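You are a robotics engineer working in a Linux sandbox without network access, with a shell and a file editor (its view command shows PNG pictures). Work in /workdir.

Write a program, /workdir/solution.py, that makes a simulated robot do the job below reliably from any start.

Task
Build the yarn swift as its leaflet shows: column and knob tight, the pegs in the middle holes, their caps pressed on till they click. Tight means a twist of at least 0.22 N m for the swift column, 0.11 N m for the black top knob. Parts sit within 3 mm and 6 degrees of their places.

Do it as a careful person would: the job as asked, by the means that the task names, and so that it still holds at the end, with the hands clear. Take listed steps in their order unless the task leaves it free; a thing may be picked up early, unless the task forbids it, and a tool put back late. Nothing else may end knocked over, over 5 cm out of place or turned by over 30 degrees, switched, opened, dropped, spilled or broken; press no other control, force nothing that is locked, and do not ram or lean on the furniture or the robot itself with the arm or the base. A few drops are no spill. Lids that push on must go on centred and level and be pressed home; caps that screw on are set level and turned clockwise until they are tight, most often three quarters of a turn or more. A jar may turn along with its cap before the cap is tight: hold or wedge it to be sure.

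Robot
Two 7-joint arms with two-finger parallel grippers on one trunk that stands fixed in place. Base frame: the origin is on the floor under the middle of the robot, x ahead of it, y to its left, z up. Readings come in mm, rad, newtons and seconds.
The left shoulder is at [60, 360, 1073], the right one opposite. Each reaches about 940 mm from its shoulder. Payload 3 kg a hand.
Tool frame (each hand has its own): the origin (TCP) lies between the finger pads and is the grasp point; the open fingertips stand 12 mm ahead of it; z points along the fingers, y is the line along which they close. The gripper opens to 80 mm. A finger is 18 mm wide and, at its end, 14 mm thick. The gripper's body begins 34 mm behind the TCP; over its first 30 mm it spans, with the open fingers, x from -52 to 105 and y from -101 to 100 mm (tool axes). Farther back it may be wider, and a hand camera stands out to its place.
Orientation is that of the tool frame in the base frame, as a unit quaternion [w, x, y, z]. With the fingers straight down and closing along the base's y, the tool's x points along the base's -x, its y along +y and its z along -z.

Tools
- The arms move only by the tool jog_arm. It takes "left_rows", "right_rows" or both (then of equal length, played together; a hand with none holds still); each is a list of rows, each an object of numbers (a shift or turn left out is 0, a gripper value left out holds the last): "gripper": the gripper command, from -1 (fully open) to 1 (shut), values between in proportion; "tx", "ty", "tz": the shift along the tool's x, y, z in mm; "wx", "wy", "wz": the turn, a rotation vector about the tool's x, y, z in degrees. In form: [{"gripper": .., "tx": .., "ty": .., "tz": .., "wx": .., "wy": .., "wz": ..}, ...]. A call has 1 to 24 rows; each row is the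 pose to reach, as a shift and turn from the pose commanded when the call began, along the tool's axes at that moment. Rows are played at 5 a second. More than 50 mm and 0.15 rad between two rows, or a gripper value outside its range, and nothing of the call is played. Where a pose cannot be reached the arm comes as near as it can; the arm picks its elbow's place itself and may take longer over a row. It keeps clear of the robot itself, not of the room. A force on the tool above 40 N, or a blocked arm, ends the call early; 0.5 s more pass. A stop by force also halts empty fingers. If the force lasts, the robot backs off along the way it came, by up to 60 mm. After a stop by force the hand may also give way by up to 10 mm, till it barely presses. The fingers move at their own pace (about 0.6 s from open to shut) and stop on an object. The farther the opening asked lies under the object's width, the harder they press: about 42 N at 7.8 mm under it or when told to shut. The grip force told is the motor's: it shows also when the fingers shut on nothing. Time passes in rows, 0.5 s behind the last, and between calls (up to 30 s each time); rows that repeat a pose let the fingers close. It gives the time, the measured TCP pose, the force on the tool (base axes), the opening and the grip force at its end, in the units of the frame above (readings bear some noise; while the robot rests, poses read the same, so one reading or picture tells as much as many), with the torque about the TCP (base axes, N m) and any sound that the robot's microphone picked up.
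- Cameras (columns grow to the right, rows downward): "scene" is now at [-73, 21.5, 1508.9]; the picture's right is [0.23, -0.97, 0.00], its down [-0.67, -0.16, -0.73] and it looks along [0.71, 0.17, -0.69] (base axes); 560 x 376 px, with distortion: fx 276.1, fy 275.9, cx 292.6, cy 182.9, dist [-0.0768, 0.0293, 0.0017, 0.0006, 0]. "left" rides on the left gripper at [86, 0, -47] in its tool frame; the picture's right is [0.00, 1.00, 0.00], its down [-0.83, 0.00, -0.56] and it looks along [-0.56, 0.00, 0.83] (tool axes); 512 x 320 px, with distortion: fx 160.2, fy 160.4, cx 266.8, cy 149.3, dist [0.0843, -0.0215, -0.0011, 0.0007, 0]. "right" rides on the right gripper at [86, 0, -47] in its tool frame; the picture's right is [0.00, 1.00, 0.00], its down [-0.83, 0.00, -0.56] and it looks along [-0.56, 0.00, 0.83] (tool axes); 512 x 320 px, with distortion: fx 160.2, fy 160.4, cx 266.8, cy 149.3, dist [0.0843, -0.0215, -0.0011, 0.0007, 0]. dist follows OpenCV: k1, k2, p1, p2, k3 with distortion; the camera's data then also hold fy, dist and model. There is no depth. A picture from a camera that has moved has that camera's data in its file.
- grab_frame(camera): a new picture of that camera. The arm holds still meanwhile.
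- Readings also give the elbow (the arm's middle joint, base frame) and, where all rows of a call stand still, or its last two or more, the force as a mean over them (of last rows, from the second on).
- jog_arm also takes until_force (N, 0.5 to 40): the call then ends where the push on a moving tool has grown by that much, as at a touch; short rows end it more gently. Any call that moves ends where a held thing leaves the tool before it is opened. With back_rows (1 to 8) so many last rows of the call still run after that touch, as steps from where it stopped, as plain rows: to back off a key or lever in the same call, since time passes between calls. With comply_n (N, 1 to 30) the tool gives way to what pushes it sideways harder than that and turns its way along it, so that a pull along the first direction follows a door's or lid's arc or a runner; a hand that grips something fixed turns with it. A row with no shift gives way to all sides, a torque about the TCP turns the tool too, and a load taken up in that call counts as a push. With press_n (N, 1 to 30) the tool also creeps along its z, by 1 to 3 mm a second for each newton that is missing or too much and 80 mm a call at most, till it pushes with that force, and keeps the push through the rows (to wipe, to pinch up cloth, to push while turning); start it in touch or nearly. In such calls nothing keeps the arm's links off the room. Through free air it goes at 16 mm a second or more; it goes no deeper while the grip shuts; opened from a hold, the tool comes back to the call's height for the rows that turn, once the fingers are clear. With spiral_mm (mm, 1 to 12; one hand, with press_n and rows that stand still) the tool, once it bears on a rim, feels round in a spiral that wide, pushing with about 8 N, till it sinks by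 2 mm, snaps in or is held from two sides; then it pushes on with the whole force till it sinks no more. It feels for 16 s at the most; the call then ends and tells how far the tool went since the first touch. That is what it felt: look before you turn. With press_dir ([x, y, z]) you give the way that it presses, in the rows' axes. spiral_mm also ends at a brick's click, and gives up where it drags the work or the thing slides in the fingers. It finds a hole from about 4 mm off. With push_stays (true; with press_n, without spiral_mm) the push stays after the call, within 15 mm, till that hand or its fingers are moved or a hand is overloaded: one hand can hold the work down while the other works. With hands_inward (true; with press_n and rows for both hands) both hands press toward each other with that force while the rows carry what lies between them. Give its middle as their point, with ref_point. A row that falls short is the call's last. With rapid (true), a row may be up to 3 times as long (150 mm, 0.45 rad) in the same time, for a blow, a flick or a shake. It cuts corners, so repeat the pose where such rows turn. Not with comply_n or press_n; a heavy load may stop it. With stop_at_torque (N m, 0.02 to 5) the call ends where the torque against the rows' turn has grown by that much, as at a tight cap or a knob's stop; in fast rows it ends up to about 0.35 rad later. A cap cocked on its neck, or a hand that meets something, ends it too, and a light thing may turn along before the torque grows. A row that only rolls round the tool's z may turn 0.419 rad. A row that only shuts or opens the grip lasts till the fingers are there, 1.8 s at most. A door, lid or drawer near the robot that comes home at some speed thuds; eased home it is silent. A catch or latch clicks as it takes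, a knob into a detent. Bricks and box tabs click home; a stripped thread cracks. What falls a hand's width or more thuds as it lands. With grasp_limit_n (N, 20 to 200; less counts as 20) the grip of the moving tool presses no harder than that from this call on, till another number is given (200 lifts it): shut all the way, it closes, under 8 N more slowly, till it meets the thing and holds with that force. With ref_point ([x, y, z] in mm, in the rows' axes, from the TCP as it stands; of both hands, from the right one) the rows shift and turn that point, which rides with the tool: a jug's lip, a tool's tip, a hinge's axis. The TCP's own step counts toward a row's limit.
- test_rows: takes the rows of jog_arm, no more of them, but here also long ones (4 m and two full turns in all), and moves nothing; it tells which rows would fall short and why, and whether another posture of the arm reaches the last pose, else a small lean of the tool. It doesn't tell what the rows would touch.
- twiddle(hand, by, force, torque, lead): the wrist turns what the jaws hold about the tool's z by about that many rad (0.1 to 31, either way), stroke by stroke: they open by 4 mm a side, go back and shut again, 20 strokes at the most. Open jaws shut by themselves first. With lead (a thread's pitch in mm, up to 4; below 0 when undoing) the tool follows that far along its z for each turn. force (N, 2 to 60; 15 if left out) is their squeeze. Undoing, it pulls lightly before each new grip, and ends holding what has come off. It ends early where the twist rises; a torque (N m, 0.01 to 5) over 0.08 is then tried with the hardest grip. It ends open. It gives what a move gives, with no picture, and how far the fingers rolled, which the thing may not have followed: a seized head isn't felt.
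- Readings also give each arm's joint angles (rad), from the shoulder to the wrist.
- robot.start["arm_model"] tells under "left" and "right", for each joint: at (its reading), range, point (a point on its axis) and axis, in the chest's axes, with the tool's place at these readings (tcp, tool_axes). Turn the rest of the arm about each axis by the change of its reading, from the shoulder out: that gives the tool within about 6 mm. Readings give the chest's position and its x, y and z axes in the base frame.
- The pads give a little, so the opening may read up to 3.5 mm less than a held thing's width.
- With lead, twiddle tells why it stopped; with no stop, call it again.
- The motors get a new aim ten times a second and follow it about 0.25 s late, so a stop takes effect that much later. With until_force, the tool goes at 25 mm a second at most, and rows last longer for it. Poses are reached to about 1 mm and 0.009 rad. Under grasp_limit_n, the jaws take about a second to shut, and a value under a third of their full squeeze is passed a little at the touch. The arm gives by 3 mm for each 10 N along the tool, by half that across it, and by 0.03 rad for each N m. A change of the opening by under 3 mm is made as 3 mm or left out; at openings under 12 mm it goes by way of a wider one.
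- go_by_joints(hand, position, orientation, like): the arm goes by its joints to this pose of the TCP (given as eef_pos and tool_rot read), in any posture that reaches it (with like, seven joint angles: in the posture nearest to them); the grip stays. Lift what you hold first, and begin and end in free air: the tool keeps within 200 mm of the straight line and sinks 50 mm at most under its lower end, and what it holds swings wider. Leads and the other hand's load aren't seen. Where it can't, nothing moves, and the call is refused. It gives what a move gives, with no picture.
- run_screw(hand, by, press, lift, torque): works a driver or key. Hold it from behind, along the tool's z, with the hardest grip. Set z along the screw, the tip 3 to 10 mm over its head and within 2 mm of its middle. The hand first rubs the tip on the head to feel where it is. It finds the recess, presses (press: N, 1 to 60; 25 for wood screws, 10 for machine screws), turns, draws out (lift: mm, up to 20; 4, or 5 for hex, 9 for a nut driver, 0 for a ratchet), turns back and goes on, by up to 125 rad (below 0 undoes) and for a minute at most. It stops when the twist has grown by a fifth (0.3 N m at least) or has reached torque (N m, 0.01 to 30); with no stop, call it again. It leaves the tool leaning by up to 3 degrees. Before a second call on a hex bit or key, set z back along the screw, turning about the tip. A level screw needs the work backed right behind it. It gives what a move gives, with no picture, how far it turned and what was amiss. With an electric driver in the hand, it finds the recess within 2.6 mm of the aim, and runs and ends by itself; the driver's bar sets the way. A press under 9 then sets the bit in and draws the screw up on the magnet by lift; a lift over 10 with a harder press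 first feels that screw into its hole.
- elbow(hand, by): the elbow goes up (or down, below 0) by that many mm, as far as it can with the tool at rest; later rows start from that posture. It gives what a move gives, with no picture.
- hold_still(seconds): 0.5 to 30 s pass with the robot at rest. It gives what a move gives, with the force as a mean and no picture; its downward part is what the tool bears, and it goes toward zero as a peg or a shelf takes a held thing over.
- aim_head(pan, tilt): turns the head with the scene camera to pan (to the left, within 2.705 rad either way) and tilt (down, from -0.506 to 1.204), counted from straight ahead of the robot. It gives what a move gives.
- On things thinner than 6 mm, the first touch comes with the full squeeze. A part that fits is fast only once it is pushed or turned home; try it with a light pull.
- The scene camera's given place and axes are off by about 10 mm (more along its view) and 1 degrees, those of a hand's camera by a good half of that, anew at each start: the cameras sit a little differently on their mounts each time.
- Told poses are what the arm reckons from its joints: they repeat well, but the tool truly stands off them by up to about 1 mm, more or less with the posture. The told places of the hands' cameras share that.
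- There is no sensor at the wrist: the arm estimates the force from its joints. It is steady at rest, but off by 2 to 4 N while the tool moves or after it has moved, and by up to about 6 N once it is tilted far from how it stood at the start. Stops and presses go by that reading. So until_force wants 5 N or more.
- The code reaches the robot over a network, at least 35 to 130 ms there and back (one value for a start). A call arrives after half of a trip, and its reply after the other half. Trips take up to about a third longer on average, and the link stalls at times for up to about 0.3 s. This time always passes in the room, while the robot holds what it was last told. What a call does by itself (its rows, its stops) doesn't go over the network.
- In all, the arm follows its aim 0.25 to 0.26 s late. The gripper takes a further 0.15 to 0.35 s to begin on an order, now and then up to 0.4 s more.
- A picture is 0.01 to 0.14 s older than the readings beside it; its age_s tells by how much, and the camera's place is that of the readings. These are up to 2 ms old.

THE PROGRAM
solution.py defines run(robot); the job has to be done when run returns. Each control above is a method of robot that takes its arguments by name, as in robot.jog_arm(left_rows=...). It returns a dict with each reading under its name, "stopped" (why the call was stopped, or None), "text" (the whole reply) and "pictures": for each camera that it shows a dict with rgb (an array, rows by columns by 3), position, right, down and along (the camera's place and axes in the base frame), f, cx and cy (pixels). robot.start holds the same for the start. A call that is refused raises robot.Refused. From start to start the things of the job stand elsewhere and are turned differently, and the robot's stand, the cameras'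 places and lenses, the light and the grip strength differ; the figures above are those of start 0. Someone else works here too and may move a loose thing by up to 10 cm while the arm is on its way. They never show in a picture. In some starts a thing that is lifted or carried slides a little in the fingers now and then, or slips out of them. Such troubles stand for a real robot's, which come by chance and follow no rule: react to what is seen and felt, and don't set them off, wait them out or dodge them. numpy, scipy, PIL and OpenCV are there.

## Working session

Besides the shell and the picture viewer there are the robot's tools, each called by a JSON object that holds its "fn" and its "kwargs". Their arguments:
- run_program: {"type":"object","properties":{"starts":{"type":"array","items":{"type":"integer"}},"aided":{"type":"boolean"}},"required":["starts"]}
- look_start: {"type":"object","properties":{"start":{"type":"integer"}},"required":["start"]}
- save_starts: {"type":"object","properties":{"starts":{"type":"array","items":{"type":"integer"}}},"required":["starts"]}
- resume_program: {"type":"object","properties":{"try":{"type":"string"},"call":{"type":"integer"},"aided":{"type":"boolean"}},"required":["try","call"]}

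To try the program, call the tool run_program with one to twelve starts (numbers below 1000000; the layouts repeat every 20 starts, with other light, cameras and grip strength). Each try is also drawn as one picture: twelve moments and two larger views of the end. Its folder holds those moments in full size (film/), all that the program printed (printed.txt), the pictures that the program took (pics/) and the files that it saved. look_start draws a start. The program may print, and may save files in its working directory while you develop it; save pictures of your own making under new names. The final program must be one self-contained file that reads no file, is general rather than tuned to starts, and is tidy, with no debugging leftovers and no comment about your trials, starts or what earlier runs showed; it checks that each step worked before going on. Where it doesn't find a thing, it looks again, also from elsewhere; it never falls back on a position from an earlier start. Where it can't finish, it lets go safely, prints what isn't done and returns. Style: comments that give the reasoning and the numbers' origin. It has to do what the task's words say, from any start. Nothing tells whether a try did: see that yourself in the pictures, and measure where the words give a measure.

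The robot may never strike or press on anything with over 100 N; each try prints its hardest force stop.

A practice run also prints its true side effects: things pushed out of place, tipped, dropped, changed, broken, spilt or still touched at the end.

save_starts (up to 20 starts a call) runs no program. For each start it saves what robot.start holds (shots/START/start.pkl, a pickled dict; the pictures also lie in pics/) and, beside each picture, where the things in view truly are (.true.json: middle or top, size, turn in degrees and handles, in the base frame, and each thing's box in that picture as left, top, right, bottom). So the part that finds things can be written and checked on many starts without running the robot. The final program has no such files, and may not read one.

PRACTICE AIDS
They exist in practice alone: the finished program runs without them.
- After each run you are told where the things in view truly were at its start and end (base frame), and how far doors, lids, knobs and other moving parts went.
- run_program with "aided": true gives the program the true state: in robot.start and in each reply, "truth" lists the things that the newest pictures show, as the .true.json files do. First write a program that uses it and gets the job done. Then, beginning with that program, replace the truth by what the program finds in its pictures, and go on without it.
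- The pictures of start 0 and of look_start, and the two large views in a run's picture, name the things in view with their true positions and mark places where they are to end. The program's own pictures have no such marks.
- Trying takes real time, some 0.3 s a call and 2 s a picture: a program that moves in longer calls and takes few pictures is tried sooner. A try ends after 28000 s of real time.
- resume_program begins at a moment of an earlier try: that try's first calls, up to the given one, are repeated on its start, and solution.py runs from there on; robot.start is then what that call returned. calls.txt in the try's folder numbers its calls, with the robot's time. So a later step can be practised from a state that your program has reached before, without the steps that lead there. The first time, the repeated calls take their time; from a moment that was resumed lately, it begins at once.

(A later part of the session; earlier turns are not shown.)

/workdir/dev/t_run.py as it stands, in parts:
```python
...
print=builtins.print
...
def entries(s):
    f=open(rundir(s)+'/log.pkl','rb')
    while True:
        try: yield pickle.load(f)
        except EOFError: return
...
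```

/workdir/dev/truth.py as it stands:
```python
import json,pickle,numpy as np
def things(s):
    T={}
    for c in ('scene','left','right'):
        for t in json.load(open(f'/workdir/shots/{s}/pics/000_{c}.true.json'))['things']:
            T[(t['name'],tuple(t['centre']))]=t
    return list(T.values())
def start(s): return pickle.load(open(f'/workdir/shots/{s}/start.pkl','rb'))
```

```bash
cd /workdir && cat dev/drive.py dev/rec.py dev/t_run.py dev/vt.py dev/o.sh dev/pl.sh; ls dev runs | head -120; df -h /workdir | tail -1
```

```text
# dev driver: runs the real Builder with logging, state dumps and truth comparisons
import resource,sys,os,time,pickle,traceback,io
sys.path.insert(0,'/workdir/dev')
from vt import *
import sol
from rec import Rec
from xlib import print
KINDS={k.name:k for k in [*KN.values(),RACK,LEAFLET,BENCH,UNSEEN]}
class P(pickle.Pickler):
    def persistent_id(s,o):
        if isinstance(o,Kind): return o.name
        if isinstance(o,Rec): return 'robot'
def dump(o,f): 
    with open(f,'wb') as h: P(h).dump(o)
def undump(f,r=None):
    class U(pickle.Unpickler):
        def persistent_load(s,i): return r if i=='robot' else KINDS[i]
    return U(open(f,'rb')).load()
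def f1(v): return '['+' '.join('%.1f'%x for x in v)+']'
def truth_of(r,kind,place):
    T=[t for t in r.truth or [] if KN.get(t['name'].split()[0]) is kind]
    if not T: return None
    t=min(T,key=lambda t:math.dist(t['centre'][:2],place[:2]))
    return t
def cmp(r,th):
    t=truth_of(r,th.kind,th.place)
    if t is None: return th.kind.name[:5]+' -'
    c=apply(th.pose,(0,0,th.kind.size[2]/2))
    s='%s d%s'%(th.kind.name[:5],f1([c[0]-t['centre'][0],c[1]-t['centre'][1],th.place[2]-t['foot_top_z'][0]]))
    if th.kind.is_bar: s+=' y%.1f'%(wrap(yaw_of(th.pose)-t['yaw']*DEG,math.pi)/DEG)
    if t['tilt'] or tilt_of(th.pose)>DEG: s+=' t%.0f/%s'%(tilt_of(th.pose)/DEG,t['tilt'])
    return s
def show(B,m):
    f=lambda p:'%d,%d'%tuple((inv(B.frame)@p)[:2,3])
    return '%s %s %s t%d %s>%s'%(m.hand.name[0],m.how,m.thing.kind.name,round(180-tilt_of(m.start)/DEG),f(m.thing.pose),f(m.target.pose))
def wrapm(cls,name,before=None,after=None):
    f=getattr(cls,name)
    def g(s,*a,**k):
        if before: before(s,*a,**k)
        out=f(s,*a,**k)
        if after: after(s,out,*a,**k)
        return out
    setattr(cls,name,g)
VERB=set()
def instrument(r):
    for n in ('mount','carry','drag'): wrapm(Builder,n,before=lambda s,m:print('#%d t=%.0f'%(r.n,r.last['time_s']),show(s.bench,m)))
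    sup=lambda s,v,t:'%.2f/%d'%support(v,t,s.scene())
    wrapm(Builder,'refit',after=lambda s,o,v,t,*a:'fit' in VERB and print('   refit',cmp(r,t),sup(s,v,t)))
    wrapm(Builder,'refit_swift',after=lambda s,o,v,**k:'fit' in VERB and print('   swift',' '.join(cmp(r,t)+' '+sup(s,v,t) for t in s.swift.built()[-3:])))
    def lal(s,v,h):
        t=v.load[0]; 'fit' in VERB and print('   load',cmp(r,t),'in hand',f1(h.load.pose[:3,3]),sup(s,[v],t))
    wrapm(Builder,'look_at_load',after=lal)
    def lu(s,c,h,seat,near):
        b=s.swift.bearer[seat]; v=Thing(h.load.kind,h.pose@h.load.pose)
        a,t=truth_of(r,v.kind,v.place),truth_of(r,(b if b.kind in(PEG,PALE_ARM,DARK_ARM,STUDDED_FOOT) and seat.kind is not DARK_ARM else s.swift.part(COLUMN)).kind,b.place)
        if a and t:
            goal=np.array(t['centre'][:2])
            if seat.kind is PEG:
                d=heading(t['yaw']*DEG)[:2]; goal=goal+115*d*np.sign(d@(seat.place[:2]-goal))
            e=np.r_[np.array(a['centre'][:2])+(c[:2,3]-h.pose[:2,3])-goal,0]
            print('   aim error (tool xy)',f1((e@c[:3,:3])[:2]),'tilts',a['tilt'],t['tilt'],'elbow',f1(h.elbow-h.posture(h.pose).elbow))
    wrapm(Builder,'line_up',after=lu)
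    wrapm(Hand,'glide',after=lambda s,o,g,st,**k:'feel' in VERB and (s.load or s.opening<18 or s.lag()>1) and print('     glide z %.1f lag %.1f F%s op %.1f'%(s.pose[2,3]-745,s.lag(),f1(s.force),s.opening),(s.stopped or '')[:30],[l for l in s.text.split('\n') if 'heard' in l] or ''))
    wrapm(Builder,'feel_in',before=lambda s,*a:setattr(s,'_n',r.n),after=lambda s,o,h,c,d,se:print('   feel_in',o,'searches',r.n-s._n-1-len(d)))
    TW=[]
    wrapm(Hand,'roll',after=lambda s,o,a,adv=0:0<a<.2 and TW.append(s.twist))
    wrapm(Hand,'grip',after=lambda s,o,*a,**k:TW and (print('     twists n=%d gf %.0f'%(len(TW),GF[0]),' '.join('%.2f'%np.mean(TW[k:k+5]) for k in range(0,len(TW),5))),TW.clear()))
    GF=[0]; wrapm(Hand,'grip',after=lambda s,o,*a,**k:not a and GF.__setitem__(0,r.last[s.name+'_grip_force']))
    wrapm(Hand,'press',after=lambda s,o,f:print('     pressed',f1(s.force),'z %.1f'%(s.pose[2,3]-745),s.stopped or ''))
    def snd(s,o,*a,**k):
        L=[l for l in s.text.split('\n') if 'heard' in l or 'left the' in l or 'slid' in l or 'slip' in l]
        if L or (s.stopped and 'as much as' not in s.stopped): print('     !#%d'%r.n,(s.stopped or '')[:90],L,'z %.0f op %.1f'%(s.pose[2,3]-745,s.opening))
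    wrapm(Hand,'send',after=snd)
    wrapm(Hand,'raise_elbow',before=lambda s:setattr(s,'_e',math.dist(s.elbow,s.posture(s.pose).elbow)),after=lambda s,o:s._e>45 and 'elbow' in VERB and print('     elbow %.0f>%.0f err %.1f'%(s._e,math.dist(s.elbow,s.posture(s.pose).elbow),s.error(s.aim))))
def drive(robot,state=None,verb=(),most=45,pics=True):
    r=Rec(robot); VERB.update(verb); instrument(r)
    try:
        if state:
            B,r.n=undump(state,r)
        else:
            B=Builder(r); t0=time.process_time(); B.prepare(); s=inv(B.bench.frame)@B.swift.foot.pose
            print('prepared cpu %.0f'%(time.process_time()-t0),len(B.things),'things; site',f1([*s[:2,3],yaw_of(s)/DEG]))
        troubles=0
        for _ in range(most):
            if not B.swift.empty_seats() and not B.unfinished: break
            dump((B,r.n),'state_%d.pkl'%r.n)
            try: B.step()
            except Trouble as e:
                print('#%d TROUBLE'%r.n,e,'@',[f.name for f in traceback.extract_tb(e.__traceback__) if f.name!='g'][2:]); dump((B,r.n),'trouble_%d.pkl'%r.n); troubles+=1
                if troubles>4: break
                B.free_hand()
                try: B.look_again()
                finally: print('   now',' '.join(cmp(r,t) for t in B.loose() if t.kind is not PEG),'| tilted:',[(t['name'],t['centre'],t['tilt']) for t in r.all.values() if t['tilt']>3])
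        B.park(B.room()); print('END #%d t=%.0f cpu %.0f mem %d'%(r.n,r.last['time_s'],time.process_time(),resource.getrusage(0).ru_maxrss//1024))
    except Exception: 
        print('#%d'%r.n,traceback.format_exc()[-900:]); dump((B,r.n),'state_fail.pkl')
def resume(robot,state,verb=()):
    r=Rec(robot); VERB.update(verb); instrument(r); B,r.n=undump(state,r)
    for h in B.hands:
        aim=h.aim; h.read(robot.start)
        if h.error(aim)>15: h.aim=h.pose.copy()
    return r,B
def tru(r,h,*names):
    h.look()
    for t in r.truth:
        if any(n in t['name'] for n in names): print('    T',t['name'],t['centre'],t['yaw'],t['tilt'],t['foot_top_z'])
# recording wrapper around the robot (dev only)
import pickle,time,builtins,cv2
class Rec:
    def __init__(s,robot):
        s._r=robot; s.start=robot.start; s.last=robot.start; s.Refused=robot.Refused; s.n=0; s.truth=[]; s.all={}; s.f=open('log.pkl','wb')
    def __getattr__(s,n):
        def f(**k):
            d=getattr(s._r,n)(**k); s.n+=1
            if n=='grab_frame':
                pickle.dump((s.n,k['camera'],dict(d),{a:b for a,b in s.last.items() if a!='pictures'}),s.f); s.f.flush(); s.truth=d.get('truth') or []
                for i,t in enumerate(s.truth): s.all[t['name']]=t
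            else: s.last=d
            return d
        return f
from drive import *
import glob,builtins
print=builtins.print
def rundir(s): return sorted(glob.glob(f'/workdir/runs/*{s}*'))[-1]
def state(s,n='fail'): return undump(rundir(s)+f'/state_{n}.pkl')[0]
def entries(s):
    f=open(rundir(s)+'/log.pkl','rb')
    while True:
        try: yield pickle.load(f)
        except EOFError: return
def views(s,B,ns):
    out=[]
    for tag,c,d,last in entries(s):
        if tag in ns:
            h=H(c).read(last); h.mount=B.hands[HANDS.index(c)].mount; v=View(d['pictures'][c],h).balance(B.bench); v.truth=d.get('truth'); v.n=tag; out.append(v)
    return out
def piclist(s): return [(t,c) for t,c,_,_ in entries(s)]
# vision test helpers
import sys,time,pickle
sys.path.insert(0,'/workdir/dev')
from sol import *
np.set_printoptions(precision=2,suppress=True,linewidth=170)
KN={'studded':STUDDED_FOOT,'cross':CROSS_FOOT,'white':RING,'brass':WASHER,'pale':PALE_ARM,'dark':DARK_ARM,'skein':PEG,'swift':COLUMN,'black':KNOB,'green':CAP}
class H:
    def __init__(s,name): s.name=name; s.mount=NOMINAL_MOUNT.copy(); s.load=None
    def read(s,d):
        h=s.name; q=d[h+'_tool_rot']; s.pose=pose(d[h+'_eef_pos'],Rotation.from_quat([*q[1:],q[0]]).as_matrix()); s.opening=d[h+'_opening']; return s
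def load(f):
    Hs={h:H(h) for h in HANDS}; V=[]; S=[]
    for tag,c,d,last in pickle.load(open(f,'rb')):
        if tag=='start':
            S=[View(d['pictures']['scene'])]+[View(d['pictures'][h],Hs[h].read(d)) for h in HANDS]; S[0].truth=d.get('truth'); continue
        v=View(d['pictures'][c],None if c=='scene' else Hs[c].read(last)); v.tag=tag; v.truth=d.get('truth'); V.append(v)
    return Hs,S,V
def true_things(*truths):
    out=[]
    for T in truths:
        for t in T or []:
            k=KN.get(t['name'].split()[0])
            if k is None: continue
            p=flat(*t['centre'][:2],t['yaw']*DEG,t['foot_top_z'][0])
            if not any(o.kind is k and apart(o.pose,p)<6 for o in out): out.append(Thing(k,p))
    return out
def rack_of(things):
    P=np.array([t.place for t in things if t.kind is PEG]); d=P[P[:,0].argmax()]-P[P[:,0].argmin()]
    return Thing(RACK,flat(*P.mean(0)[:2],math.atan2(d[1],d[0])))
def draw(v,things,scene=None,k=3,box=None):
    im=cv2.resize(v.rgb.clip(0,255).astype(np.uint8),None,fx=k,fy=k,interpolation=cv2.INTER_CUBIC)
    for t in things:
        o=Outline(v,t,scene or things)
        for p,n in zip(o.uv,o.normal):
            q=((p+.5)*k-.5).round().astype(int); im[q[1],q[0]]=(0,255,255)
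            if k>4: cv2.circle(im,tuple(q.tolist()),1,(0,255,255),-1); r=(q+n*4).round().astype(int); cv2.circle(im,tuple(r.tolist()),0,(255,0,255),-1)
    return im
def save(name,ims,cols):
    h=max(i.shape[0] for i in ims); w=max(i.shape[1] for i in ims); W=np.zeros((h*-(-len(ims)//cols),w*cols,3),np.uint8)
    for k,i in enumerate(ims): W[k//cols*h:k//cols*h+i.shape[0],k%cols*w:k%cols*w+i.shape[1]]=i
    cv2.imwrite('/workdir/view/'+name,W[...,::-1])
FLAT=np.array([5,5,0,0,0,3*DEG])
def mount_err(h): return np.r_[h.mount[:3,3]-NOMINAL_MOUNT[:3,3],rotvec(inv(NOMINAL_MOUNT)@h.mount)/DEG]
d=$(ls -d /workdir/runs/*${1}/ | tail -1); echo $d; cut -c1-260 $d/out.txt; tail -8 $d/printed.txt; tail -1 $d/calls.txt
export OMP_NUM_THREADS=1; (timeout 540 python3 t_plan.py 0 2 4 6 8 10 12 14 16 18 > /tmp/a.txt 2>&1 &  timeout 540 python3 t_plan.py 1 3 5 7 9 11 13 15 17 19 > /tmp/b.txt 2>&1; wait); cat /tmp/a.txt /tmp/b.txt | sort -n | sed 's/ carry / /g; s/ t0 / /g'; python3 mont.py /workdir/view/a.png 5 1 0 ../view/p[01]?.png
dev:
__pycache__
build.sh
cal.pkl
cal0.py
cal6.pkl
col.pkl
cols.pkl
corners.pkl
corners.py
drive.py
ed.py
ev.pkl
far.py
lay.py
lay0.pkl
lay1.pkl
lay10.pkl
lay11.pkl
lay12.pkl
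lay13.pkl
lay14.pkl
lay15.pkl
lay16.pkl
lay17.pkl
lay18.pkl
lay19.pkl
lay2.pkl
lay3.pkl
lay4.pkl
lay5.pkl
lay6.pkl
lay7.pkl
lay8.pkl
lay9.pkl
loads.pkl
logv.py
m2.py
m3.py
meas.py
mont.py
nb.py
nb2.py
o.sh
pl.sh
plan_all.py
reach.py
rec.py
sol.py
src_035
t.py
t1.py
t2.py
t3.py
t4.py
t5.py
t6.py
t7.py
t_all.py
t_b2.py
t_bench.py
t_cal.py
t_col.py
t_col2.py
t_col3.py
t_col4.py
t_dbg.py
t_far.py
t_far2.py
t_find.py
t_hold.py
t_loads.py
t_nb.py
t_plan.py
t_prof.py
t_room.py
t_run.py
t_sv.py
t_table.py
t_why.py
truth.py
v0.py
vt.py
x2.py
xlib.py

runs:
002_start1
003_start0
004_start6
005_start6
006_start6
007_start6
008_start6
009_start6
010_start6
011_start6
013_start6
014_start6
015_start6
016_start6
017_start6
018_start6
019_start6
020_start6
021_start6
022_start6
023_start100
023_start104
023_start105
023_start108
023_start111
023_start112
024_start120
024_start121
024_start122
024_start123
024_start124
024_start125
024_start126
/dev/vda        252G  4.7G   77G   6% /
```

```bash
cd /workdir && cat dev/t_loads.py dev/xlib.py; for d in runs/035_start*; do echo "== $d"; grep -E "TROUBLE|END|Error|Stuck|prepared" $d/out.txt | cut -c1-200; done
```

```text
from t_run import *
def loads(s):
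    """pictures with a held part: (n, hand, entry, kind, truth)"""
    for e in entries(s):
        n,c,d,last=e
        if c=='scene' or last[c+'_grip_force']<10: continue
        h=H(c).read(last)
        for t in d.get('truth') or []:
            k=KN.get(t['name'].split()[0])
            if k and k is not RACK and abs(h.opening-k.grip_width+1)<3 and math.dist(t['centre'],h.pose[:3,3])<32 and np.hypot(*(t['centre']-h.pose[:3,3])[:2])<14: yield n,h,e,k,t; break
if __name__=='__main__':
  for s in sys.argv[1:]:
    out=[];pk=None;pn=0
    for n,h,e,k,t in loads(s):
        q=apply(inv(h.pose),t['centre']); dz=q[2]-(k.grip_height-(t['size'][2]/2))
        if k is not pk or n-pn>12: out.append('|'+k.name.split()[-1][:3]+k.name[0]+'#%d'%n)
        pk,pn=k,n; odd=abs(q[0])>1.6 or abs(dz)>1.6 or t['tilt']>1
        out.append('(%.0f,%.0f,t%d)'%(q[0],dz,t['tilt']) if odd else '.')
    print(s,'gf',e[3][e[1]+'_grip_force'],''.join(out))
import numpy as np, pickle, os
from scipy.spatial.transform import Rotation as Rot
def q2R(q): return Rot.from_quat([q[1],q[2],q[3],q[0]]).as_matrix()
def R2q(R):
    q=Rot.from_matrix(R).as_quat(); return [float(q[3]),float(q[0]),float(q[1]),float(q[2])]
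def Rz(a): return Rot.from_euler('z',a,degrees=True).as_matrix()
DOWN=np.diag([-1.,1,-1])
def ori(yaw=0,tilt=0,az=0):
    ax=np.array([np.sin(np.radians(az)),-np.cos(np.radians(az)),0])
    return Rot.from_rotvec(ax*np.radians(tilt)).as_matrix()@Rz(yaw)@DOWN
class X:
    def __init__(s,robot):
        s.r=robot; s.last=robot.start; s.log=[]
    def up(s,d):
        if 'left_eef_pos' in d: s.last=d
        return d
    def pose(s,h): return np.array(s.last[h+'_eef_pos'],float),q2R(s.last[h+'_tool_rot'])
    def move(s,h,p,R=None,g=None,step=45,**kw):
        for _ in range(4):
            p0,R0=s.pose(h)
            if R is None: R=R0
            t=R0.T@(np.array(p,float)-p0); w=Rot.from_matrix(R0.T@R).as_rotvec()
            n=int(max(np.ceil(np.linalg.norm(t)/step),np.ceil(np.linalg.norm(w)/0.14),1))
            rows=[]
            for i in range(1,min(n,24)+1):
                f=i/n; r=dict(zip(('tx','ty','tz','wx','wy','wz'),map(float,[*(t*f),*np.degrees(w*f)])))
                if g is not None: r['gripper']=g
                rows.append(r)
            d=s.up(s.r.jog_arm(**{h+'_rows':rows},**kw))
            if n<=24 or d['stopped']: break
        return d
    def grip(s,h,g,**kw):
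        return s.up(s.r.jog_arm(**{h+'_rows':[{'gripper':g}]},**kw))
    def pic(s,c,tag=''):
        d=s.r.grab_frame(camera=c)
        s.log.append((tag,c,{k:v for k,v in d.items()},{k:v for k,v in s.last.items() if k not in('pictures',)}))
        return d
    def save(s,n='log.pkl'): pickle.dump(s.log,open(n,'wb'))
SH={'left':np.array([60,360,1073.]),'right':np.array([60,-360,1073.])}
def split(R):
    z=R[:,2]; ax=np.cross([0,0,-1.],z); n=np.linalg.norm(ax); tau=ax/n*np.arctan2(n,-z[2]) if n>1e-9 else np.zeros(3)
    M=Rot.from_rotvec(-tau).as_matrix()@R
    return np.degrees(np.arctan2(-M[1,0],-M[0,0])),tau
def wind(h,p,yaw):
    az=np.degrees(np.arctan2(p[1]-SH[h][1],p[0]-60)); mid=az+(-45 if h=='left' else 45)
    return mid+(yaw-mid+180)%360-180
def go(s,h,p,R=None,g=None,step=45,hold=0,**kw):
    p0,R0=s.pose(h); R=R0 if R is None else R; p=np.array(p,float)
    y0,t0=split(R0); y1,t1=split(R); y0=wind(h,p0,y0); y1=wind(h,p,y1)
    n=int(max(np.ceil(np.linalg.norm(p-p0)/step),np.ceil((abs(np.radians(y1-y0))+np.linalg.norm(t1-t0))/0.14),1))
    W=[(p0+(p-p0)*f,Rot.from_rotvec(t0+(t1-t0)*f).as_matrix()@Rz(y0+(y1-y0)*f)@DOWN) for f in np.arange(1,n+1)/n]; W+=[W[-1]]*hold
    for k in range(0,len(W),20):
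        rows=[]
        for q,Q in W[k:k+20]:
            r=dict(zip(('tx','ty','tz','wx','wy','wz'),map(float,[*(R0.T@(q-p0)),*np.degrees(Rot.from_matrix(R0.T@Q).as_rotvec())])))
            if g is not None: r['gripper']=g
            rows.append(r)
        d=s.up(s.r.jog_arm(**{h+'_rows':rows},**kw)); p0,R0=s.pose(h)
        if d['stopped']: break
    return d
X.go=go
def say(s,h,tag,d=None):
    d=d or s.last; p,R=s.pose(h); y,t=split(R)
    known=('time_s','chest','head','left_','right_')
    extra=[l for l in d['text'].split('\n') if not l.startswith(known) and 'joints allow' not in l]
    print(f"[{s.r._n if hasattr(s.r,'_n') else ''}] {tag} t={d.get('time_s')} p={p} yaw={y:.2f} tau={np.degrees(t[:2]).round(2)} F={d.get(h+'_ft_force')} T={d.get(h+'_wrist_torque')} op={d.get(h+'_opening')} gf={d.get(h+'_grip_force')}",*extra)
X.say=say
def gw(w): return float(1-w/40)
def tru(s,h,*names):
    d=s.pic(h,names[0] if names else '')
    for t in d.get('truth',[]):
        if any(n in t['name'] for n in names): print('    T',t['name'],t['centre'],t['yaw'],t['tilt'],t['foot_top_z'],{k:v for k,v in t.items() if k not in('name','centre','yaw','tilt','foot_top_z','size','box')} or '')
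    return d.get('truth')
X.tru=tru
import builtins,re
_f=[None]
def print(*a,**k):
    if _f[0] is None: _f[0]=open('out.txt','w')
    s=' '.join(map(str,a))
    for l in ('the commanded pose now lies on the row\'s line, as far along as the tool got','(the readings are from after the stop)','the commanded pose is now the measured one',' (left hand)',' (right hand)'): s=s.replace(l,'')
    s=s.replace('the force on the tool changed by as much as was asked','TOUCH')
    _f[0].write(s+'\n'); _f[0].flush()
== runs/035_start160
prepared cpu 48 17 things; site [150.0 300.0 165.0]
#107 TROUBLE no clear way for the right hand @ ['carry', 'set_down', 'go', 'route']
#650 TROUBLE the black knob doesn't show on the swift @ ['mount', 'insert', 'line_up', 'refit_swift']
#786 TROUBLE the black knob doesn't show on the swift @ ['mount', 'insert', 'line_up', 'refit_swift']
END #873 t=1343 cpu 141 mem 279
== runs/035_start161
prepared cpu 40 17 things; site [150.0 340.0 0.0]
#75 TROUBLE no clear way for the right hand @ ['carry', 'set_down', 'go', 'route']
#109 TROUBLE no clear way for the right hand @ ['carry', 'set_down', 'go', 'route']
#146 TROUBLE no clear way for the right hand @ ['carry', 'set_down', 'go', 'route']
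#179 TROUBLE no clear way for the right hand @ ['carry', 'set_down', 'go', 'route']
#224 TROUBLE no clear way for the right hand @ ['carry', 'take', 'grasp', 'go', 'route']
END #227 t=439 cpu 81 mem 278
== runs/035_start163
prepared cpu 77 17 things; site [180.0 340.0 -0.0]
#142 TROUBLE the pale arm isn't where it was @ ['drag', 'grasp', 'look_round']
#164 TROUBLE the pale arm isn't where it was @ ['drag', 'grasp', 'look_round']
#185 TROUBLE the pale arm isn't where it was @ ['drag', 'grasp', 'look_round']
#209 TROUBLE the pale arm isn't where it was @ ['drag', 'grasp', 'look_round']
#231 TROUBLE the pale arm isn't where it was @ ['drag', 'grasp', 'look_round']
END #233 t=429 cpu 100 mem 280
== runs/035_start164
prepared cpu 34 17 things; site [210.0 380.0 45.0]
#281 TROUBLE the left hand was stopped: stopped in row 4: the held thing left the tool;  @ ['mount', 'take', 'move']
#335 TROUBLE the left hand was stopped: stopped in row 7: the held thing left the tool;  @ ['mount', 'insert', 'line_up', 'move']
    raise Stuck(f"not found: {[kind.name for kind in missing]}")
sol.Stuck: not found: ['dark arm']
== runs/035_start165
prepared cpu 41 17 things; site [135.0 340.0 30.0]
#592 TROUBLE the studded foot doesn't show on the swift @ ['mount', 'insert', 'line_up', 'refit_swift']
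#628 TROUBLE the studded foot doesn't show on the swift @ ['mount', 'insert', 'line_up', 'refit_swift']
#661 TROUBLE the studded foot doesn't show on the swift @ ['mount', 'insert', 'line_up', 'refit_swift']
#694 TROUBLE the studded foot doesn't show on the swift @ ['mount', 'insert', 'line_up', 'refit_swift']
#727 TROUBLE the studded foot doesn't show on the swift @ ['mount', 'insert', 'line_up', 'refit_swift']
END #728 t=1188 cpu 125 mem 280
== runs/035_start166
prepared cpu 46 17 things; site [180.0 320.0 45.0]
#89 TROUBLE the studded foot isn't where it was @ ['carry', 'take', 'grasp', 'look_round']
#368 TROUBLE the pale arm didn't go onto its seat @ ['mount', 'insert']
END #822 t=1193 cpu 118 mem 278
== runs/035_start167
prepared cpu 41 17 things; site [180.0 340.0 165.0]
#58 TROUBLE no clear way for the right hand @ ['carry', 'take', 'grasp', 'go', 'route']
#75 TROUBLE no clear way for the right hand @ ['carry', 'take', 'grasp', 'go', 'route']
#92 TROUBLE no clear way for the right hand @ ['carry', 'take', 'grasp', 'go', 'route']
#109 TROUBLE no clear way for the right hand @ ['carry', 'take', 'grasp', 'go', 'route']
#453 TROUBLE the black knob doesn't show on the swift @ ['mount', 'run_down', 'refit_swift']
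END #456 t=747 cpu 97 mem 280
== runs/035_start169
prepared cpu 47 17 things; site [135.0 320.0 0.0]
#61 TROUBLE the dark arm isn't where it was @ ['drag', 'grasp', 'refit']
#433 TROUBLE the black knob doesn't show on the swift @ ['mount', 'run_down', 'refit_swift']
#456 TROUBLE the black knob doesn't show on the swift @ ['finish', 'tighten', 'refit_swift']
#480 TROUBLE the black knob doesn't show on the swift @ ['finish', 'tighten', 'refit_swift']
#502 TROUBLE the black knob doesn't show on the swift @ ['finish', 'tighten', 'refit_swift']
END #505 t=818 cpu 93 mem 278
== runs/035_start170
prepared cpu 41 17 things; site [120.0 380.0 45.0]
#82 TROUBLE the left hand was stopped: stopped in row 4: the held thing left the tool;  @ ['carry', 'set_down', 'go', 'move']
#102 TROUBLE the dark arm isn't where it was @ ['carry', 'take', 'grasp', 'look_round']
#601 TROUBLE the green cap isn't where it was @ ['mount', 'take', 'grasp', 'look_round']
#697 TROUBLE a cap didn't click @ ['mount']
== runs/035_start173
prepared cpu 45 17 things; site [135.0 380.0 15.0]
#44 TROUBLE the brass washer isn't where it was @ ['carry', 'take', 'grasp', 'refit']
#115 TROUBLE the dark arm isn't where it was @ ['carry', 'take', 'grasp', 'look_round']
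#137 TROUBLE the dark arm isn't where it was @ ['carry', 'take', 'grasp', 'look_round']
#559 TROUBLE the cross foot doesn't show on the swift @ ['mount', 'finish', 'tighten', 'refit_swift']
#647 TROUBLE the black knob doesn't show on the swift @ ['mount', 'insert', 'line_up', 'refit_swift']
END #650 t=986 cpu 107 mem 279
```

```bash
cd /workdir && grep -vE "glide|refit|swift |load " runs/035_start166/out.txt | cut -c1-220 | head -90; tail -32 runs/035_start166/printed.txt | cut -c1-250
```

```text
     elbow 50>50 err 0.2
     elbow 66>29 err 0.5
     elbow 66>31 err 0.3
     elbow 48>17 err 0.6
     elbow 59>39 err 0.2
prepared cpu 46 17 things; site [180.0 320.0 45.0]
#38 t=66 l drag cross foot t0 186,170>210,210
     elbow 73>23 err 0.4
#52 t=123 l carry brass washer t0 58,274>30,290
     elbow 57>36 err 0.3
#69 t=146 l carry black knob t0 293,360>290,130
#84 t=166 r carry green cap t8 353,29>250,70
     elbow 50>49 err 0.4
#89 TROUBLE the studded foot isn't where it was @ ['carry', 'take', 'grasp', 'look_round']
     elbow 140>41 err 0.9
   now pale  d[-0.3 -0.3 0.0] y-0.0 cross d[0.5 0.6 0.0] y-0.1 dark  d[-0.7 0.1 0.0] y0.1 studd d[-0.2 -0.1 0.0] y0.1 green d[-0.3 0.0 0.0] white d[0.5 0.1 0.0] green d[0.2 0.8 0.0] green d[-0.1 0.6 0.0] colum d[-0.4 -0.
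#105 t=200 r carry green cap t8 353,29>250,70
     elbow 110>37 err 0.7
#121 t=225 l carry green cap t0 52,354>30,350
#137 t=247 l mount studded foot t0 156,369>180,320
     elbow 49>49 err 0.4
#153 t=269 l drag pale arm t0 199,525>170,510
     elbow 57>23 err 0.2
#165 t=288 l mount cross foot t0 211,210>180,320
   aim error (tool xy) [0.1 0.0] tilts 0 0 elbow [1.4 6.6 -0.2]
   feel_in True searches 0
#191 t=323 l mount column t0 320,439>180,320
     elbow 49>49 err 0.5
   aim error (tool xy) [-0.6 -0.2] tilts 0 0 elbow [-13.5 -47.0 -4.6]
   feel_in True searches 0
     pressed [-8.8 1.1 30.4] z 67.5 
     twists n=29 gf 31 -0.05 0.03 -0.06 0.27 0.33 0.37
#292 t=448 l mount white ring t0 286,298>180,318
   aim error (tool xy) [0.2 -0.1] tilts 0 0 elbow [11.4 40.4 -2.8]
   feel_in True searches 0
#313 t=476 l mount pale arm t0 169,510>180,318
   aim error (tool xy) [2.1 0.4] tilts 1 0 elbow [19.1 70.5 -10.7]
   feel_in False searches 1
     elbow 69>50 err 0.4
   aim error (tool xy) [1.8 0.8] tilts 1 0 elbow [14.6 50.6 -5.9]
   feel_in False searches 1
     elbow 50>51 err 0.4
   aim error (tool xy) [1.9 0.5] tilts 2 0 elbow [14.3 51.6 -5.2]
   feel_in False searches 1
     elbow 51>51 err 0.4
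   aim error (tool xy) [-0.6 -0.3] tilts 1 0 elbow [14.6 51.1 -6.0]
   feel_in True searches 0
#368 TROUBLE the pale arm didn't go onto its seat @ ['mount', 'insert']
     elbow 49>49 err 0.6
     !#374 stopped in row 8: the force on the tool passed its limit at 40 N (the readings [] z 16 op 25.6
     elbow 54>53 err 1.2
   now dark  d[-0.8 0.0 0.0] y0.1 green d[-0.8 0.7 0.0] green d[-0.0 0.6 0.0] brass d[0.1 -0.5 0.0] black d[0.3 -0.3 0.0] green d[-0.5 0.1 0.0] green d[0.2 0.1 0.0] pale  d[-0.9 -0.4 0.0] y0.1 | tilted: []
#392 t=599 l mount pale arm t0 168,509>180,318
   aim error (tool xy) [-0.7 -0.8] tilts 0 0 elbow [16.3 57.6 -6.6]
   feel_in True searches 0
#413 t=632 l mount dark arm t0 182,577>181,318
     elbow 58>25 err 0.4
   aim error (tool xy) [0.3 -0.4] tilts 0 0 elbow [-1.8 -6.4 0.2]
   feel_in True searches 0
#440 t=670 l mount brass washer t0 29,289>180,317
   aim error (tool xy) [1.0 -0.4] tilts 1 0 elbow [2.1 7.3 0.2]
   feel_in True searches 0
#459 t=695 l mount black knob t0 290,130>180,318
   aim error (tool xy) [0.8 0.8] tilts 1 0 elbow [-15.4 -51.5 -6.0]
   feel_in True searches 0
     twists n=45 gf 20 -0.02 -0.14 -0.02 -0.03 -0.09 -0.08 -0.07 -0.14 -0.10
     twists n=10 gf 17 0.20 0.22
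#606 t=880 l carry green cap t18 30,350>50,490
#621 t=900 l mount peg t0 67,117>249,409
   aim error (tool xy) [-0.0 -0.9] tilts 0 0 elbow [5.6 47.0 -5.2]
   feel_in True searches 0
#640 t=929 l mount peg t2 109,118>88,388
     elbow 56>23 err 0.4
   aim error (tool xy) [-0.8 -1.1] tilts 2 0 elbow [-1.1 -3.5 -0.1]
   feel_in True searches 0
#659 t=957 l mount peg t0 151,118>109,227
   aim error (tool xy) [-0.3 0.1] tilts 0 0 elbow [14.0 27.6 -2.0]
   feel_in True searches 0
#678 t=985 l mount peg t2 195,118>270,247
   aim error (tool xy) [-0.2 -0.4] tilts 1 0 elbow [2.1 4.1 -0.2]
   feel_in True searches 0
#697 t=1012 r mount green cap t0 303,51>85,389
   aim error (tool xy) [-0.6 0.3] tilts 0 0 elbow [21.9 -17.0 -6.7]
   feel_in True searches 0
     !#723  ['heard: snap'] z 153 op 23.0
#727 t=1056 l mount green cap t0 51,60>250,409
     elbow 61>60 err 0.3
   aim error (tool xy) [-0.8 0.4] tilts 0 0 elbow [1.2 14.8 -0.4]
   feel_in True searches 0
     !#755  ['heard: snap'] z 152 op 22.7
```

```bash
cd /workdir && grep -hiE "side effect|crack|strip|broken|dropped|thud" runs/035_start*/printed.txt runs/035_start*/out.txt | cut -c1-220 | sort | uniq -c | head -20; cd dev; cat t_bench.py t_all.py t_sv.py | head -70; python3 - <<'E'
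from t_run import *
for e in entries('035_start166'):
    print(list(e[3].keys())); print(e[3]['text'][-600:]); break
E
```

```text
from vt import *
C=pickle.load(open('corners.pkl','rb')); R=pickle.load(open('cal.pkl','rb')); K={k.name:k for k in [*KN.values(),RACK]}
f=lambda B:'(%.1f,%.1f,%.2f)'%(*B[:2,3],yaw_of(B)/DEG)
ims=[]
for s in R:
    Hs,S,V=load(f'../runs/023_start{s}/log.pkl'); T=[Thing(K[n],p) for n,p in R[s][1]]
    t0=time.time(); c=bench_candidates([V[-1]]+S[1:]); print(s,f(C[s%20]),*['%.2f '%k+f(B) for k,B in c],'|',*['%.2f '%k+f(B) for k,B in bench_candidates([V[-1]],2)],'%.1fs'%(time.time()-t0))
    G=[Thing(BENCH,c[0][1]),leaflet_on(c[0][1])]
    adjust([V[-1]],[G],G[1:],np.array([20,20,0,0,0,3*DEG]),reaches=(6,4,3,2)); print('   scene',f(G[0].pose))
    for n,h in Hs.items(): h.mount=R[s][0][n]
    for v in V[:-1]: v.remount()
    adjust(V[:-1],[G],G[1:]+T,np.array([20,20,0,0,0,3*DEG]),reaches=(12,8,5,3,2)); print('   hands',f(G[0].pose))
    adjust(V[:-1],[[G[0]]],G[1:]+T,np.array([20,20,0,0,0,3*DEG]),reaches=(5,3,2));adjust(V[:-1],[[G[1]]],G[1:]+T,np.array([20,20,0,0,2*DEG,3*DEG]),reaches=(5,3,2))
    L=inv(G[0].pose)@G[1].pose; print('   alone',f(G[0].pose),L[:3,3],rotvec(L)/DEG)
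    if s in(105,108):
        for k in (0,9):
            im=draw(V[k],G,G[1:]+T,k=1); im[V[k].own>0]=im[V[k].own>0]//2+np.array([100,0,0],np.uint8); ims.append(cv2.resize(im[::-1,::-1],None,fx=1.5,fy=1.5))
save('a.png',ims,2)
from t_sv import *
for s in map(int,sys.argv[1:]):
    Hs,S,sc,V,B,T=get(s); t0=time.time(); W=Survey.__new__(Survey); W.bench=B; W.things=[]
    g=[round(min(apart(x.pose,t.pose) for x in guesses(V,B,t.kind,t.kind.is_bar and 2 or 8))) for t in T if t.kind is not PEG]
    miss=W.find_parts(V); sc_=W.scene()
    print(s,g,[k.name for k in miss],*['%s %.1f/%.2f'%(t.kind.name[:3],min([apart(t.pose,u.pose) for u in T if u.kind is t.kind]),support(nearest_views(V,t),t,sc_)[0]) for t in W.things if t.kind not in(RACK,PEG)],'peg %.1f'%max([min(apart(t.pose,u.pose) for u in T) for t in W.things if t.kind is PEG] or [-1]),'%.0fs'%(time.time()-t0),flush=True)
from vt import *
import glob
K={k.name:k for k in [*KN.values(),RACK]}
def get(s):
    d=glob.glob(f'/workdir/runs/*_start{s}')[-1]
    Hs,S,V=load(d+'/log.pkl'); fr,lf,mo,th=pickle.load(open(d+'/res.pkl','rb'))
    for n,h in Hs.items(): h.mount=mo[n]
    sc=V[0]; V=V[1:]
    B=Bench(fr,Thing(LEAFLET,lf),3.0)
    for v in V: v.remount(); v.balance(B)
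    T=true_things(*[v.truth for v in V[::-1]+[sc]])
    T=[t for t in T if (inv(fr)@t.pose)[1,3]<680]
    return Hs,S,sc,V,B,T
if __name__=='__main__':
    ims=[]
    for s in map(int,sys.argv[1:]):
        Hs,S,sc,V,B,T=get(s); p=[t for t in T if t.kind is PALE_ARM][0]
        near=nearest_views(V,p); print(s,support(near,p,[B.leaflet]+T),[round(apart(g.pose,p.pose)) for g in guesses(V,B,PALE_ARM,6)])
        for v in (V[0],V[3]):
            pts=apply(p.pose,np.array([[[x,0,20] for x in (-130,-100,-50,50,100,130)]],float)); uv,ok=v.project(pts); print('  ',v.sample(uv,v.tones)[0][ok[0]].round(2).tolist(), v.sample(uv)[0][ok[0]].mean(0))
        v=V[0]; ims+=[v.rgb.astype(np.uint8)[::-1,::-1],(np.dstack([v.likeness('pale'),v.likeness('white'),v.likeness('orange')])*255).astype(np.uint8)[::-1,::-1]]
    save('a.png',ims,4)
['stopped', 'text', 'time_s', 'left_eef_pos', 'left_tool_rot', 'left_ft_force', 'left_wrist_torque', 'left_opening', 'left_grip_force', 'left_joint angles', 'left_elbow', 'right_eef_pos', 'right_tool_rot', 'right_ft_force', 'right_wrist_torque', 'right_opening', 'right_grip_force', 'right_joint angles', 'right_elbow', "right joints allow a turn about the tool's z of", 'chest position', 'chest axes', 'head pan, tilt', 'truth']
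.723, -0.215, 2.796, -0.161, 1.061, -0.216]
left_elbow: [-89.0, 358.0, 1363.0]
right_eef_pos: [359.8, -468.8, 1039.9]
right_tool_rot: [0.002, 0.0, 1.0, 0.002]
right_ft_force: [2.7, 0.6, 0.7]
right_wrist_torque: [0.04, 0.3, -0.17]
right_opening: 80.0
right_grip_force: 0.1
right_joint angles: [-0.065, -0.737, -0.283, 2.798, -0.211, 1.066, -0.175]
right_elbow: [-95.2, -373.0, 1359.8]
right joints allow a turn about the tool's z of: [3.316, -4.189]
chest position: [0.1, -0.0, 1073.0]
chest axes: [[1.0, -0.0001, -0.0001], [0.0001, 1.0, -0.0001], [0.0001, 0.0001, 1.0]]
head pan, tilt: [0.176, 0.785]
```

```bash
cd /workdir && grep -n "#697 TROUBLE" -B32 runs/035_start170/out.txt | cut -c1-200; ls runs/035_start170; cat dev/t_plan.py dev/t_b2.py
```

```text
265-   swift peg d[-0.2 1.3 -0.7] 0.00/0 peg d[0.4 1.4 0.3] t1/0 0.00/0 peg d[-0.8 1.5 1.3] t1/0 0.76/102
266-#661 t=969 l mount green cap t0 104,38>210,459
267-   refit green d[-0.4 0.4 0.0] 0.43/29
268-   refit green d[-0.2 2.0 0.0] 0.46/60
269-   load green d[2.7 2.7 2.5] in hand [2.8 0.2 13.4] 0.30/44
270-   swift peg d[0.2 0.1 -0.2] 0.54/44 peg d[0.5 0.3 0.0] 0.38/12 peg d[-0.5 0.9 0.1] t1/0 0.37/16
271-   load green d[2.6 1.7 2.2] in hand [2.8 0.4 13.4] 0.35/41
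272-   swift peg d[0.5 0.1 -0.1] 0.58/94 peg d[1.0 0.4 0.0] t1/0 0.58/52 peg d[0.2 0.1 0.1] 0.59/68
273-   aim error (tool xy) [-3.1 -0.1] tilts 0 0 elbow [10.5 51.3 -6.2]
274-     glide z 167.2 lag 0.6 F[-0.4 -0.5 0.6] op 22.5  
275-     glide z 164.8 lag 0.7 F[0.0 -0.3 1.7] op 22.5  
276-   feel_in True searches 0
277-     glide z 164.4 lag 1.3 F[0.5 -0.2 2.3] op 22.5  
278-     glide z 163.7 lag 2.6 F[1.0 -0.1 5.1] op 22.5  
279-     glide z 163.5 lag 4.4 F[0.7 1.5 6.8] op 22.5  
280-     glide z 162.9 lag 5.8 F[1.4 1.1 10.3] op 22.5  
281-     glide z 162.6 lag 7.5 F[1.2 1.2 9.7] op 22.5  
282-     glide z 162.4 lag 9.3 F[0.7 1.3 14.4] op 22.5  
283-     glide z 154.6 lag 3.5 F[0.1 0.2 5.5] op 22.5  
284-     glide z 153.8 lag 4.7 F[-0.3 -0.6 8.1] op 22.5  
285-     glide z 153.3 lag 6.2 F[-0.3 -0.6 10.5] op 22.5  
286-     glide z 153.2 lag 8.1 F[-0.7 -0.7 13.9] op 22.5  
287-     glide z 153.0 lag 9.9 F[-1.5 -0.7 15.7] op 22.5  
288-     glide z 140.8 lag -0.3 F[0.2 -1.2 -0.6] op 22.5  
289-     glide z 140.0 lag 0.9 F[0.1 -1.9 -0.8] op 22.5  
290-     glide z 137.7 lag 0.6 F[0.1 -1.6 -0.1] op 22.5  
291-     glide z 135.2 lag 0.1 F[-1.2 -0.8 0.3] op 22.5  
292-     glide z 133.0 lag -0.1 F[-1.2 0.0 -0.3] op 22.5  
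293-     glide z 131.3 lag 0.2 F[-1.3 -0.5 0.0] op 22.5  
294-     glide z 129.1 lag 0.0 F[0.1 -1.3 0.6] op 22.5  
295-     glide z 127.5 lag 0.4 F[0.0 -0.9 0.3] op 22.5  
296-     glide z 127.5 lag 0.4 F[0.1 -1.1 0.0] op 22.5  
297:#697 TROUBLE a cap didn't click @ ['mount']
calls.txt
film
film.png
log.pkl
out.txt
pics
printed.txt
solution.py
state_119.pkl
state_124.pkl
state_140.pkl
state_157.pkl
state_169.pkl
state_196.pkl
state_324.pkl
state_347.pkl
state_368.pkl
state_38.pkl
state_380.pkl
state_406.pkl
state_426.pkl
state_538.pkl
state_55.pkl
state_578.pkl
state_598.pkl
state_618.pkl
state_639.pkl
state_661.pkl
state_71.pkl
state_99.pkl
state_fail.pkl
trouble_102.pkl
trouble_601.pkl
trouble_697.pkl
trouble_82.pkl
from t_sv import *
from t_b2 import O
import os
class R0:
    def __init__(s,d): s.start=d
def layout(s):
    f=f'lay{s%20}.pkl'
    if not os.path.exists(f):
        d=glob.glob(f'/workdir/runs/*_start{120+s%20}')[-1]; L=pickle.load(open(d+'/log.pkl','rb')); o=O[s%20]; fr=flat(*o[:2],o[2]*DEG)
        T=[t for t in true_things(*[x[2].get('truth') for x in L[::-1]]) if (inv(fr)@t.pose)[1,3]<680]
        pickle.dump((fr,[(t.kind.name,t.pose) for t in T],{k:v for k,v in L[0][2].items() if k!='pictures'}),open(f,'wb'))
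    fr,T,st=pickle.load(open(f,'rb')); T=[Thing(K[n],p) for n,p in T]
    P=np.array([t.place for t in T if t.kind is PEG])
    return Bench(fr,leaflet_on(fr,13*DEG),2.0),[Hand(R0(st),h) for h in HANDS],[rack_of(T)],T
def show(B,m):
    f=lambda p:'%d,%d'%tuple((inv(B.frame)@p)[:2,3])
    if m.how=='mount': return m.hand.name[0].upper()
    return '[%s %s %s t%d %s>%s]'%(m.hand.name[0],m.how,m.thing.kind.name[:5],round(180-tilt_of(m.start)/DEG),f(m.thing.pose),f(m.target.pose))
CL={'orange':(230,120,30),'pale':(240,220,150),'brown':(120,60,40),'white':(255,255,255),'black':(0,0,0),'brass':(200,170,0),'green':(0,170,0),None:(220,220,220)}
def picture(B,things,site=None,moves=(),k=.55):
    im=np.full((int(560*k),int(720*k),3),110,np.uint8); P=lambda p:tuple(((np.array([695,510])-apply(inv(B.frame),p)[[1,0]])*k).astype(int).tolist())
    cv2.rectangle(im,P(apply(B.frame,(0,0,0))),P(apply(B.frame,(500,670,0))),(150,150,150),-1)
    def dr(t,th):
        l,w,_=t.kind.size
        if t.kind.is_bar or t.kind is LEAFLET:
            c=np.array([P(apply(t.pose,(a*l/2,b*w/2,0))) for a,b in((1,1),(1,-1),(-1,-1),(-1,1))]); cv2.fillConvexPoly(im,c,CL[t.kind.colour]) if th<0 else cv2.polylines(im,[c],True,CL[t.kind.colour],1)
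        else: cv2.circle(im,P(t.place),int(w/2*k),CL[t.kind.colour],th)
    for t in [B.leaflet]+things: dr(t,-1)
    if site is not None:
        for t in seats_at(site):
            if t.kind.is_bar: dr(t,1)
    for m in moves:
        if m.how!='mount': dr(m.target,1); cv2.line(im,P(m.thing.place),P(m.target.place),(255,0,0) if m.hand.name=='left' else (0,0,255),1)
    return im
if __name__=='__main__':
  for s in map(int,sys.argv[1:]):
    B,hands,fixed,T=layout(s); t0=time.time(); site=choose_site(B,hands,fixed,T); t1=time.time()-t0; moves=[]
    if site is None: print(s,len(T),'NO SITE %.0fs'%t1,flush=True)
    else:
        moves=Plan(B,hands,fixed,T,seats_at(site)).rehearse(20); r=inv(B.frame)@site
        print(s,'%.0fs'%t1,'site %d,%d,%d'%(*r[:2,3],round(yaw_of(r)/DEG)),''.join(show(B,m) for m in moves),flush=True)
    im=picture(B,fixed+T,site,moves); cv2.putText(im,str(s),(5,20),0,.6,(255,255,0),2); cv2.imwrite(f'/workdir/view/p{s:02d}.png',im[...,::-1])
from t_sv import *
import truth
O={0:(565,-125,0),1:(515,-175,0),2:(565.6,-185,2.2),3:(515,-175,0),4:(205,-98,-45),5:(515,-325,0),6:(465,-125,0),7:(465,-125,0),8:(346.5,-28,-45),11:(346.5,-28,-45),9:(515,-275,0),10:(515,-225,0),12:(515,-325,0),13:(515,-275,0),15:(515,-275,0),16:(515,-275,0),14:(515,-175,0),17:(515,-175,0),18:(515,-225,0),19:(415,-125,0)}
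def data(s):
    if s>=100:
        Hs,S,V=load(glob.glob(f'/workdir/runs/*_start{s}')[-1]+'/log.pkl'); return [V[0]]+S[1:]
    d=truth.start(s); return [View(d['pictures']['scene'])]+[View(d['pictures'][h],H(h).read(d)) for h in HANDS]
if __name__=='__main__':
  for s in map(int,sys.argv[1:]):
    V=data(s); o=O[s%20]; B=flat(*o[:2],o[2]*DEG); c=bench_candidates(V,3)
    print(s,*['%s%.2f(%d,%.1f)'%('*'*(apart(f,B)<40),k,apart(f,B),(yaw_of(f)-yaw_of(B))/DEG) for k,f in c],flush=True)
```

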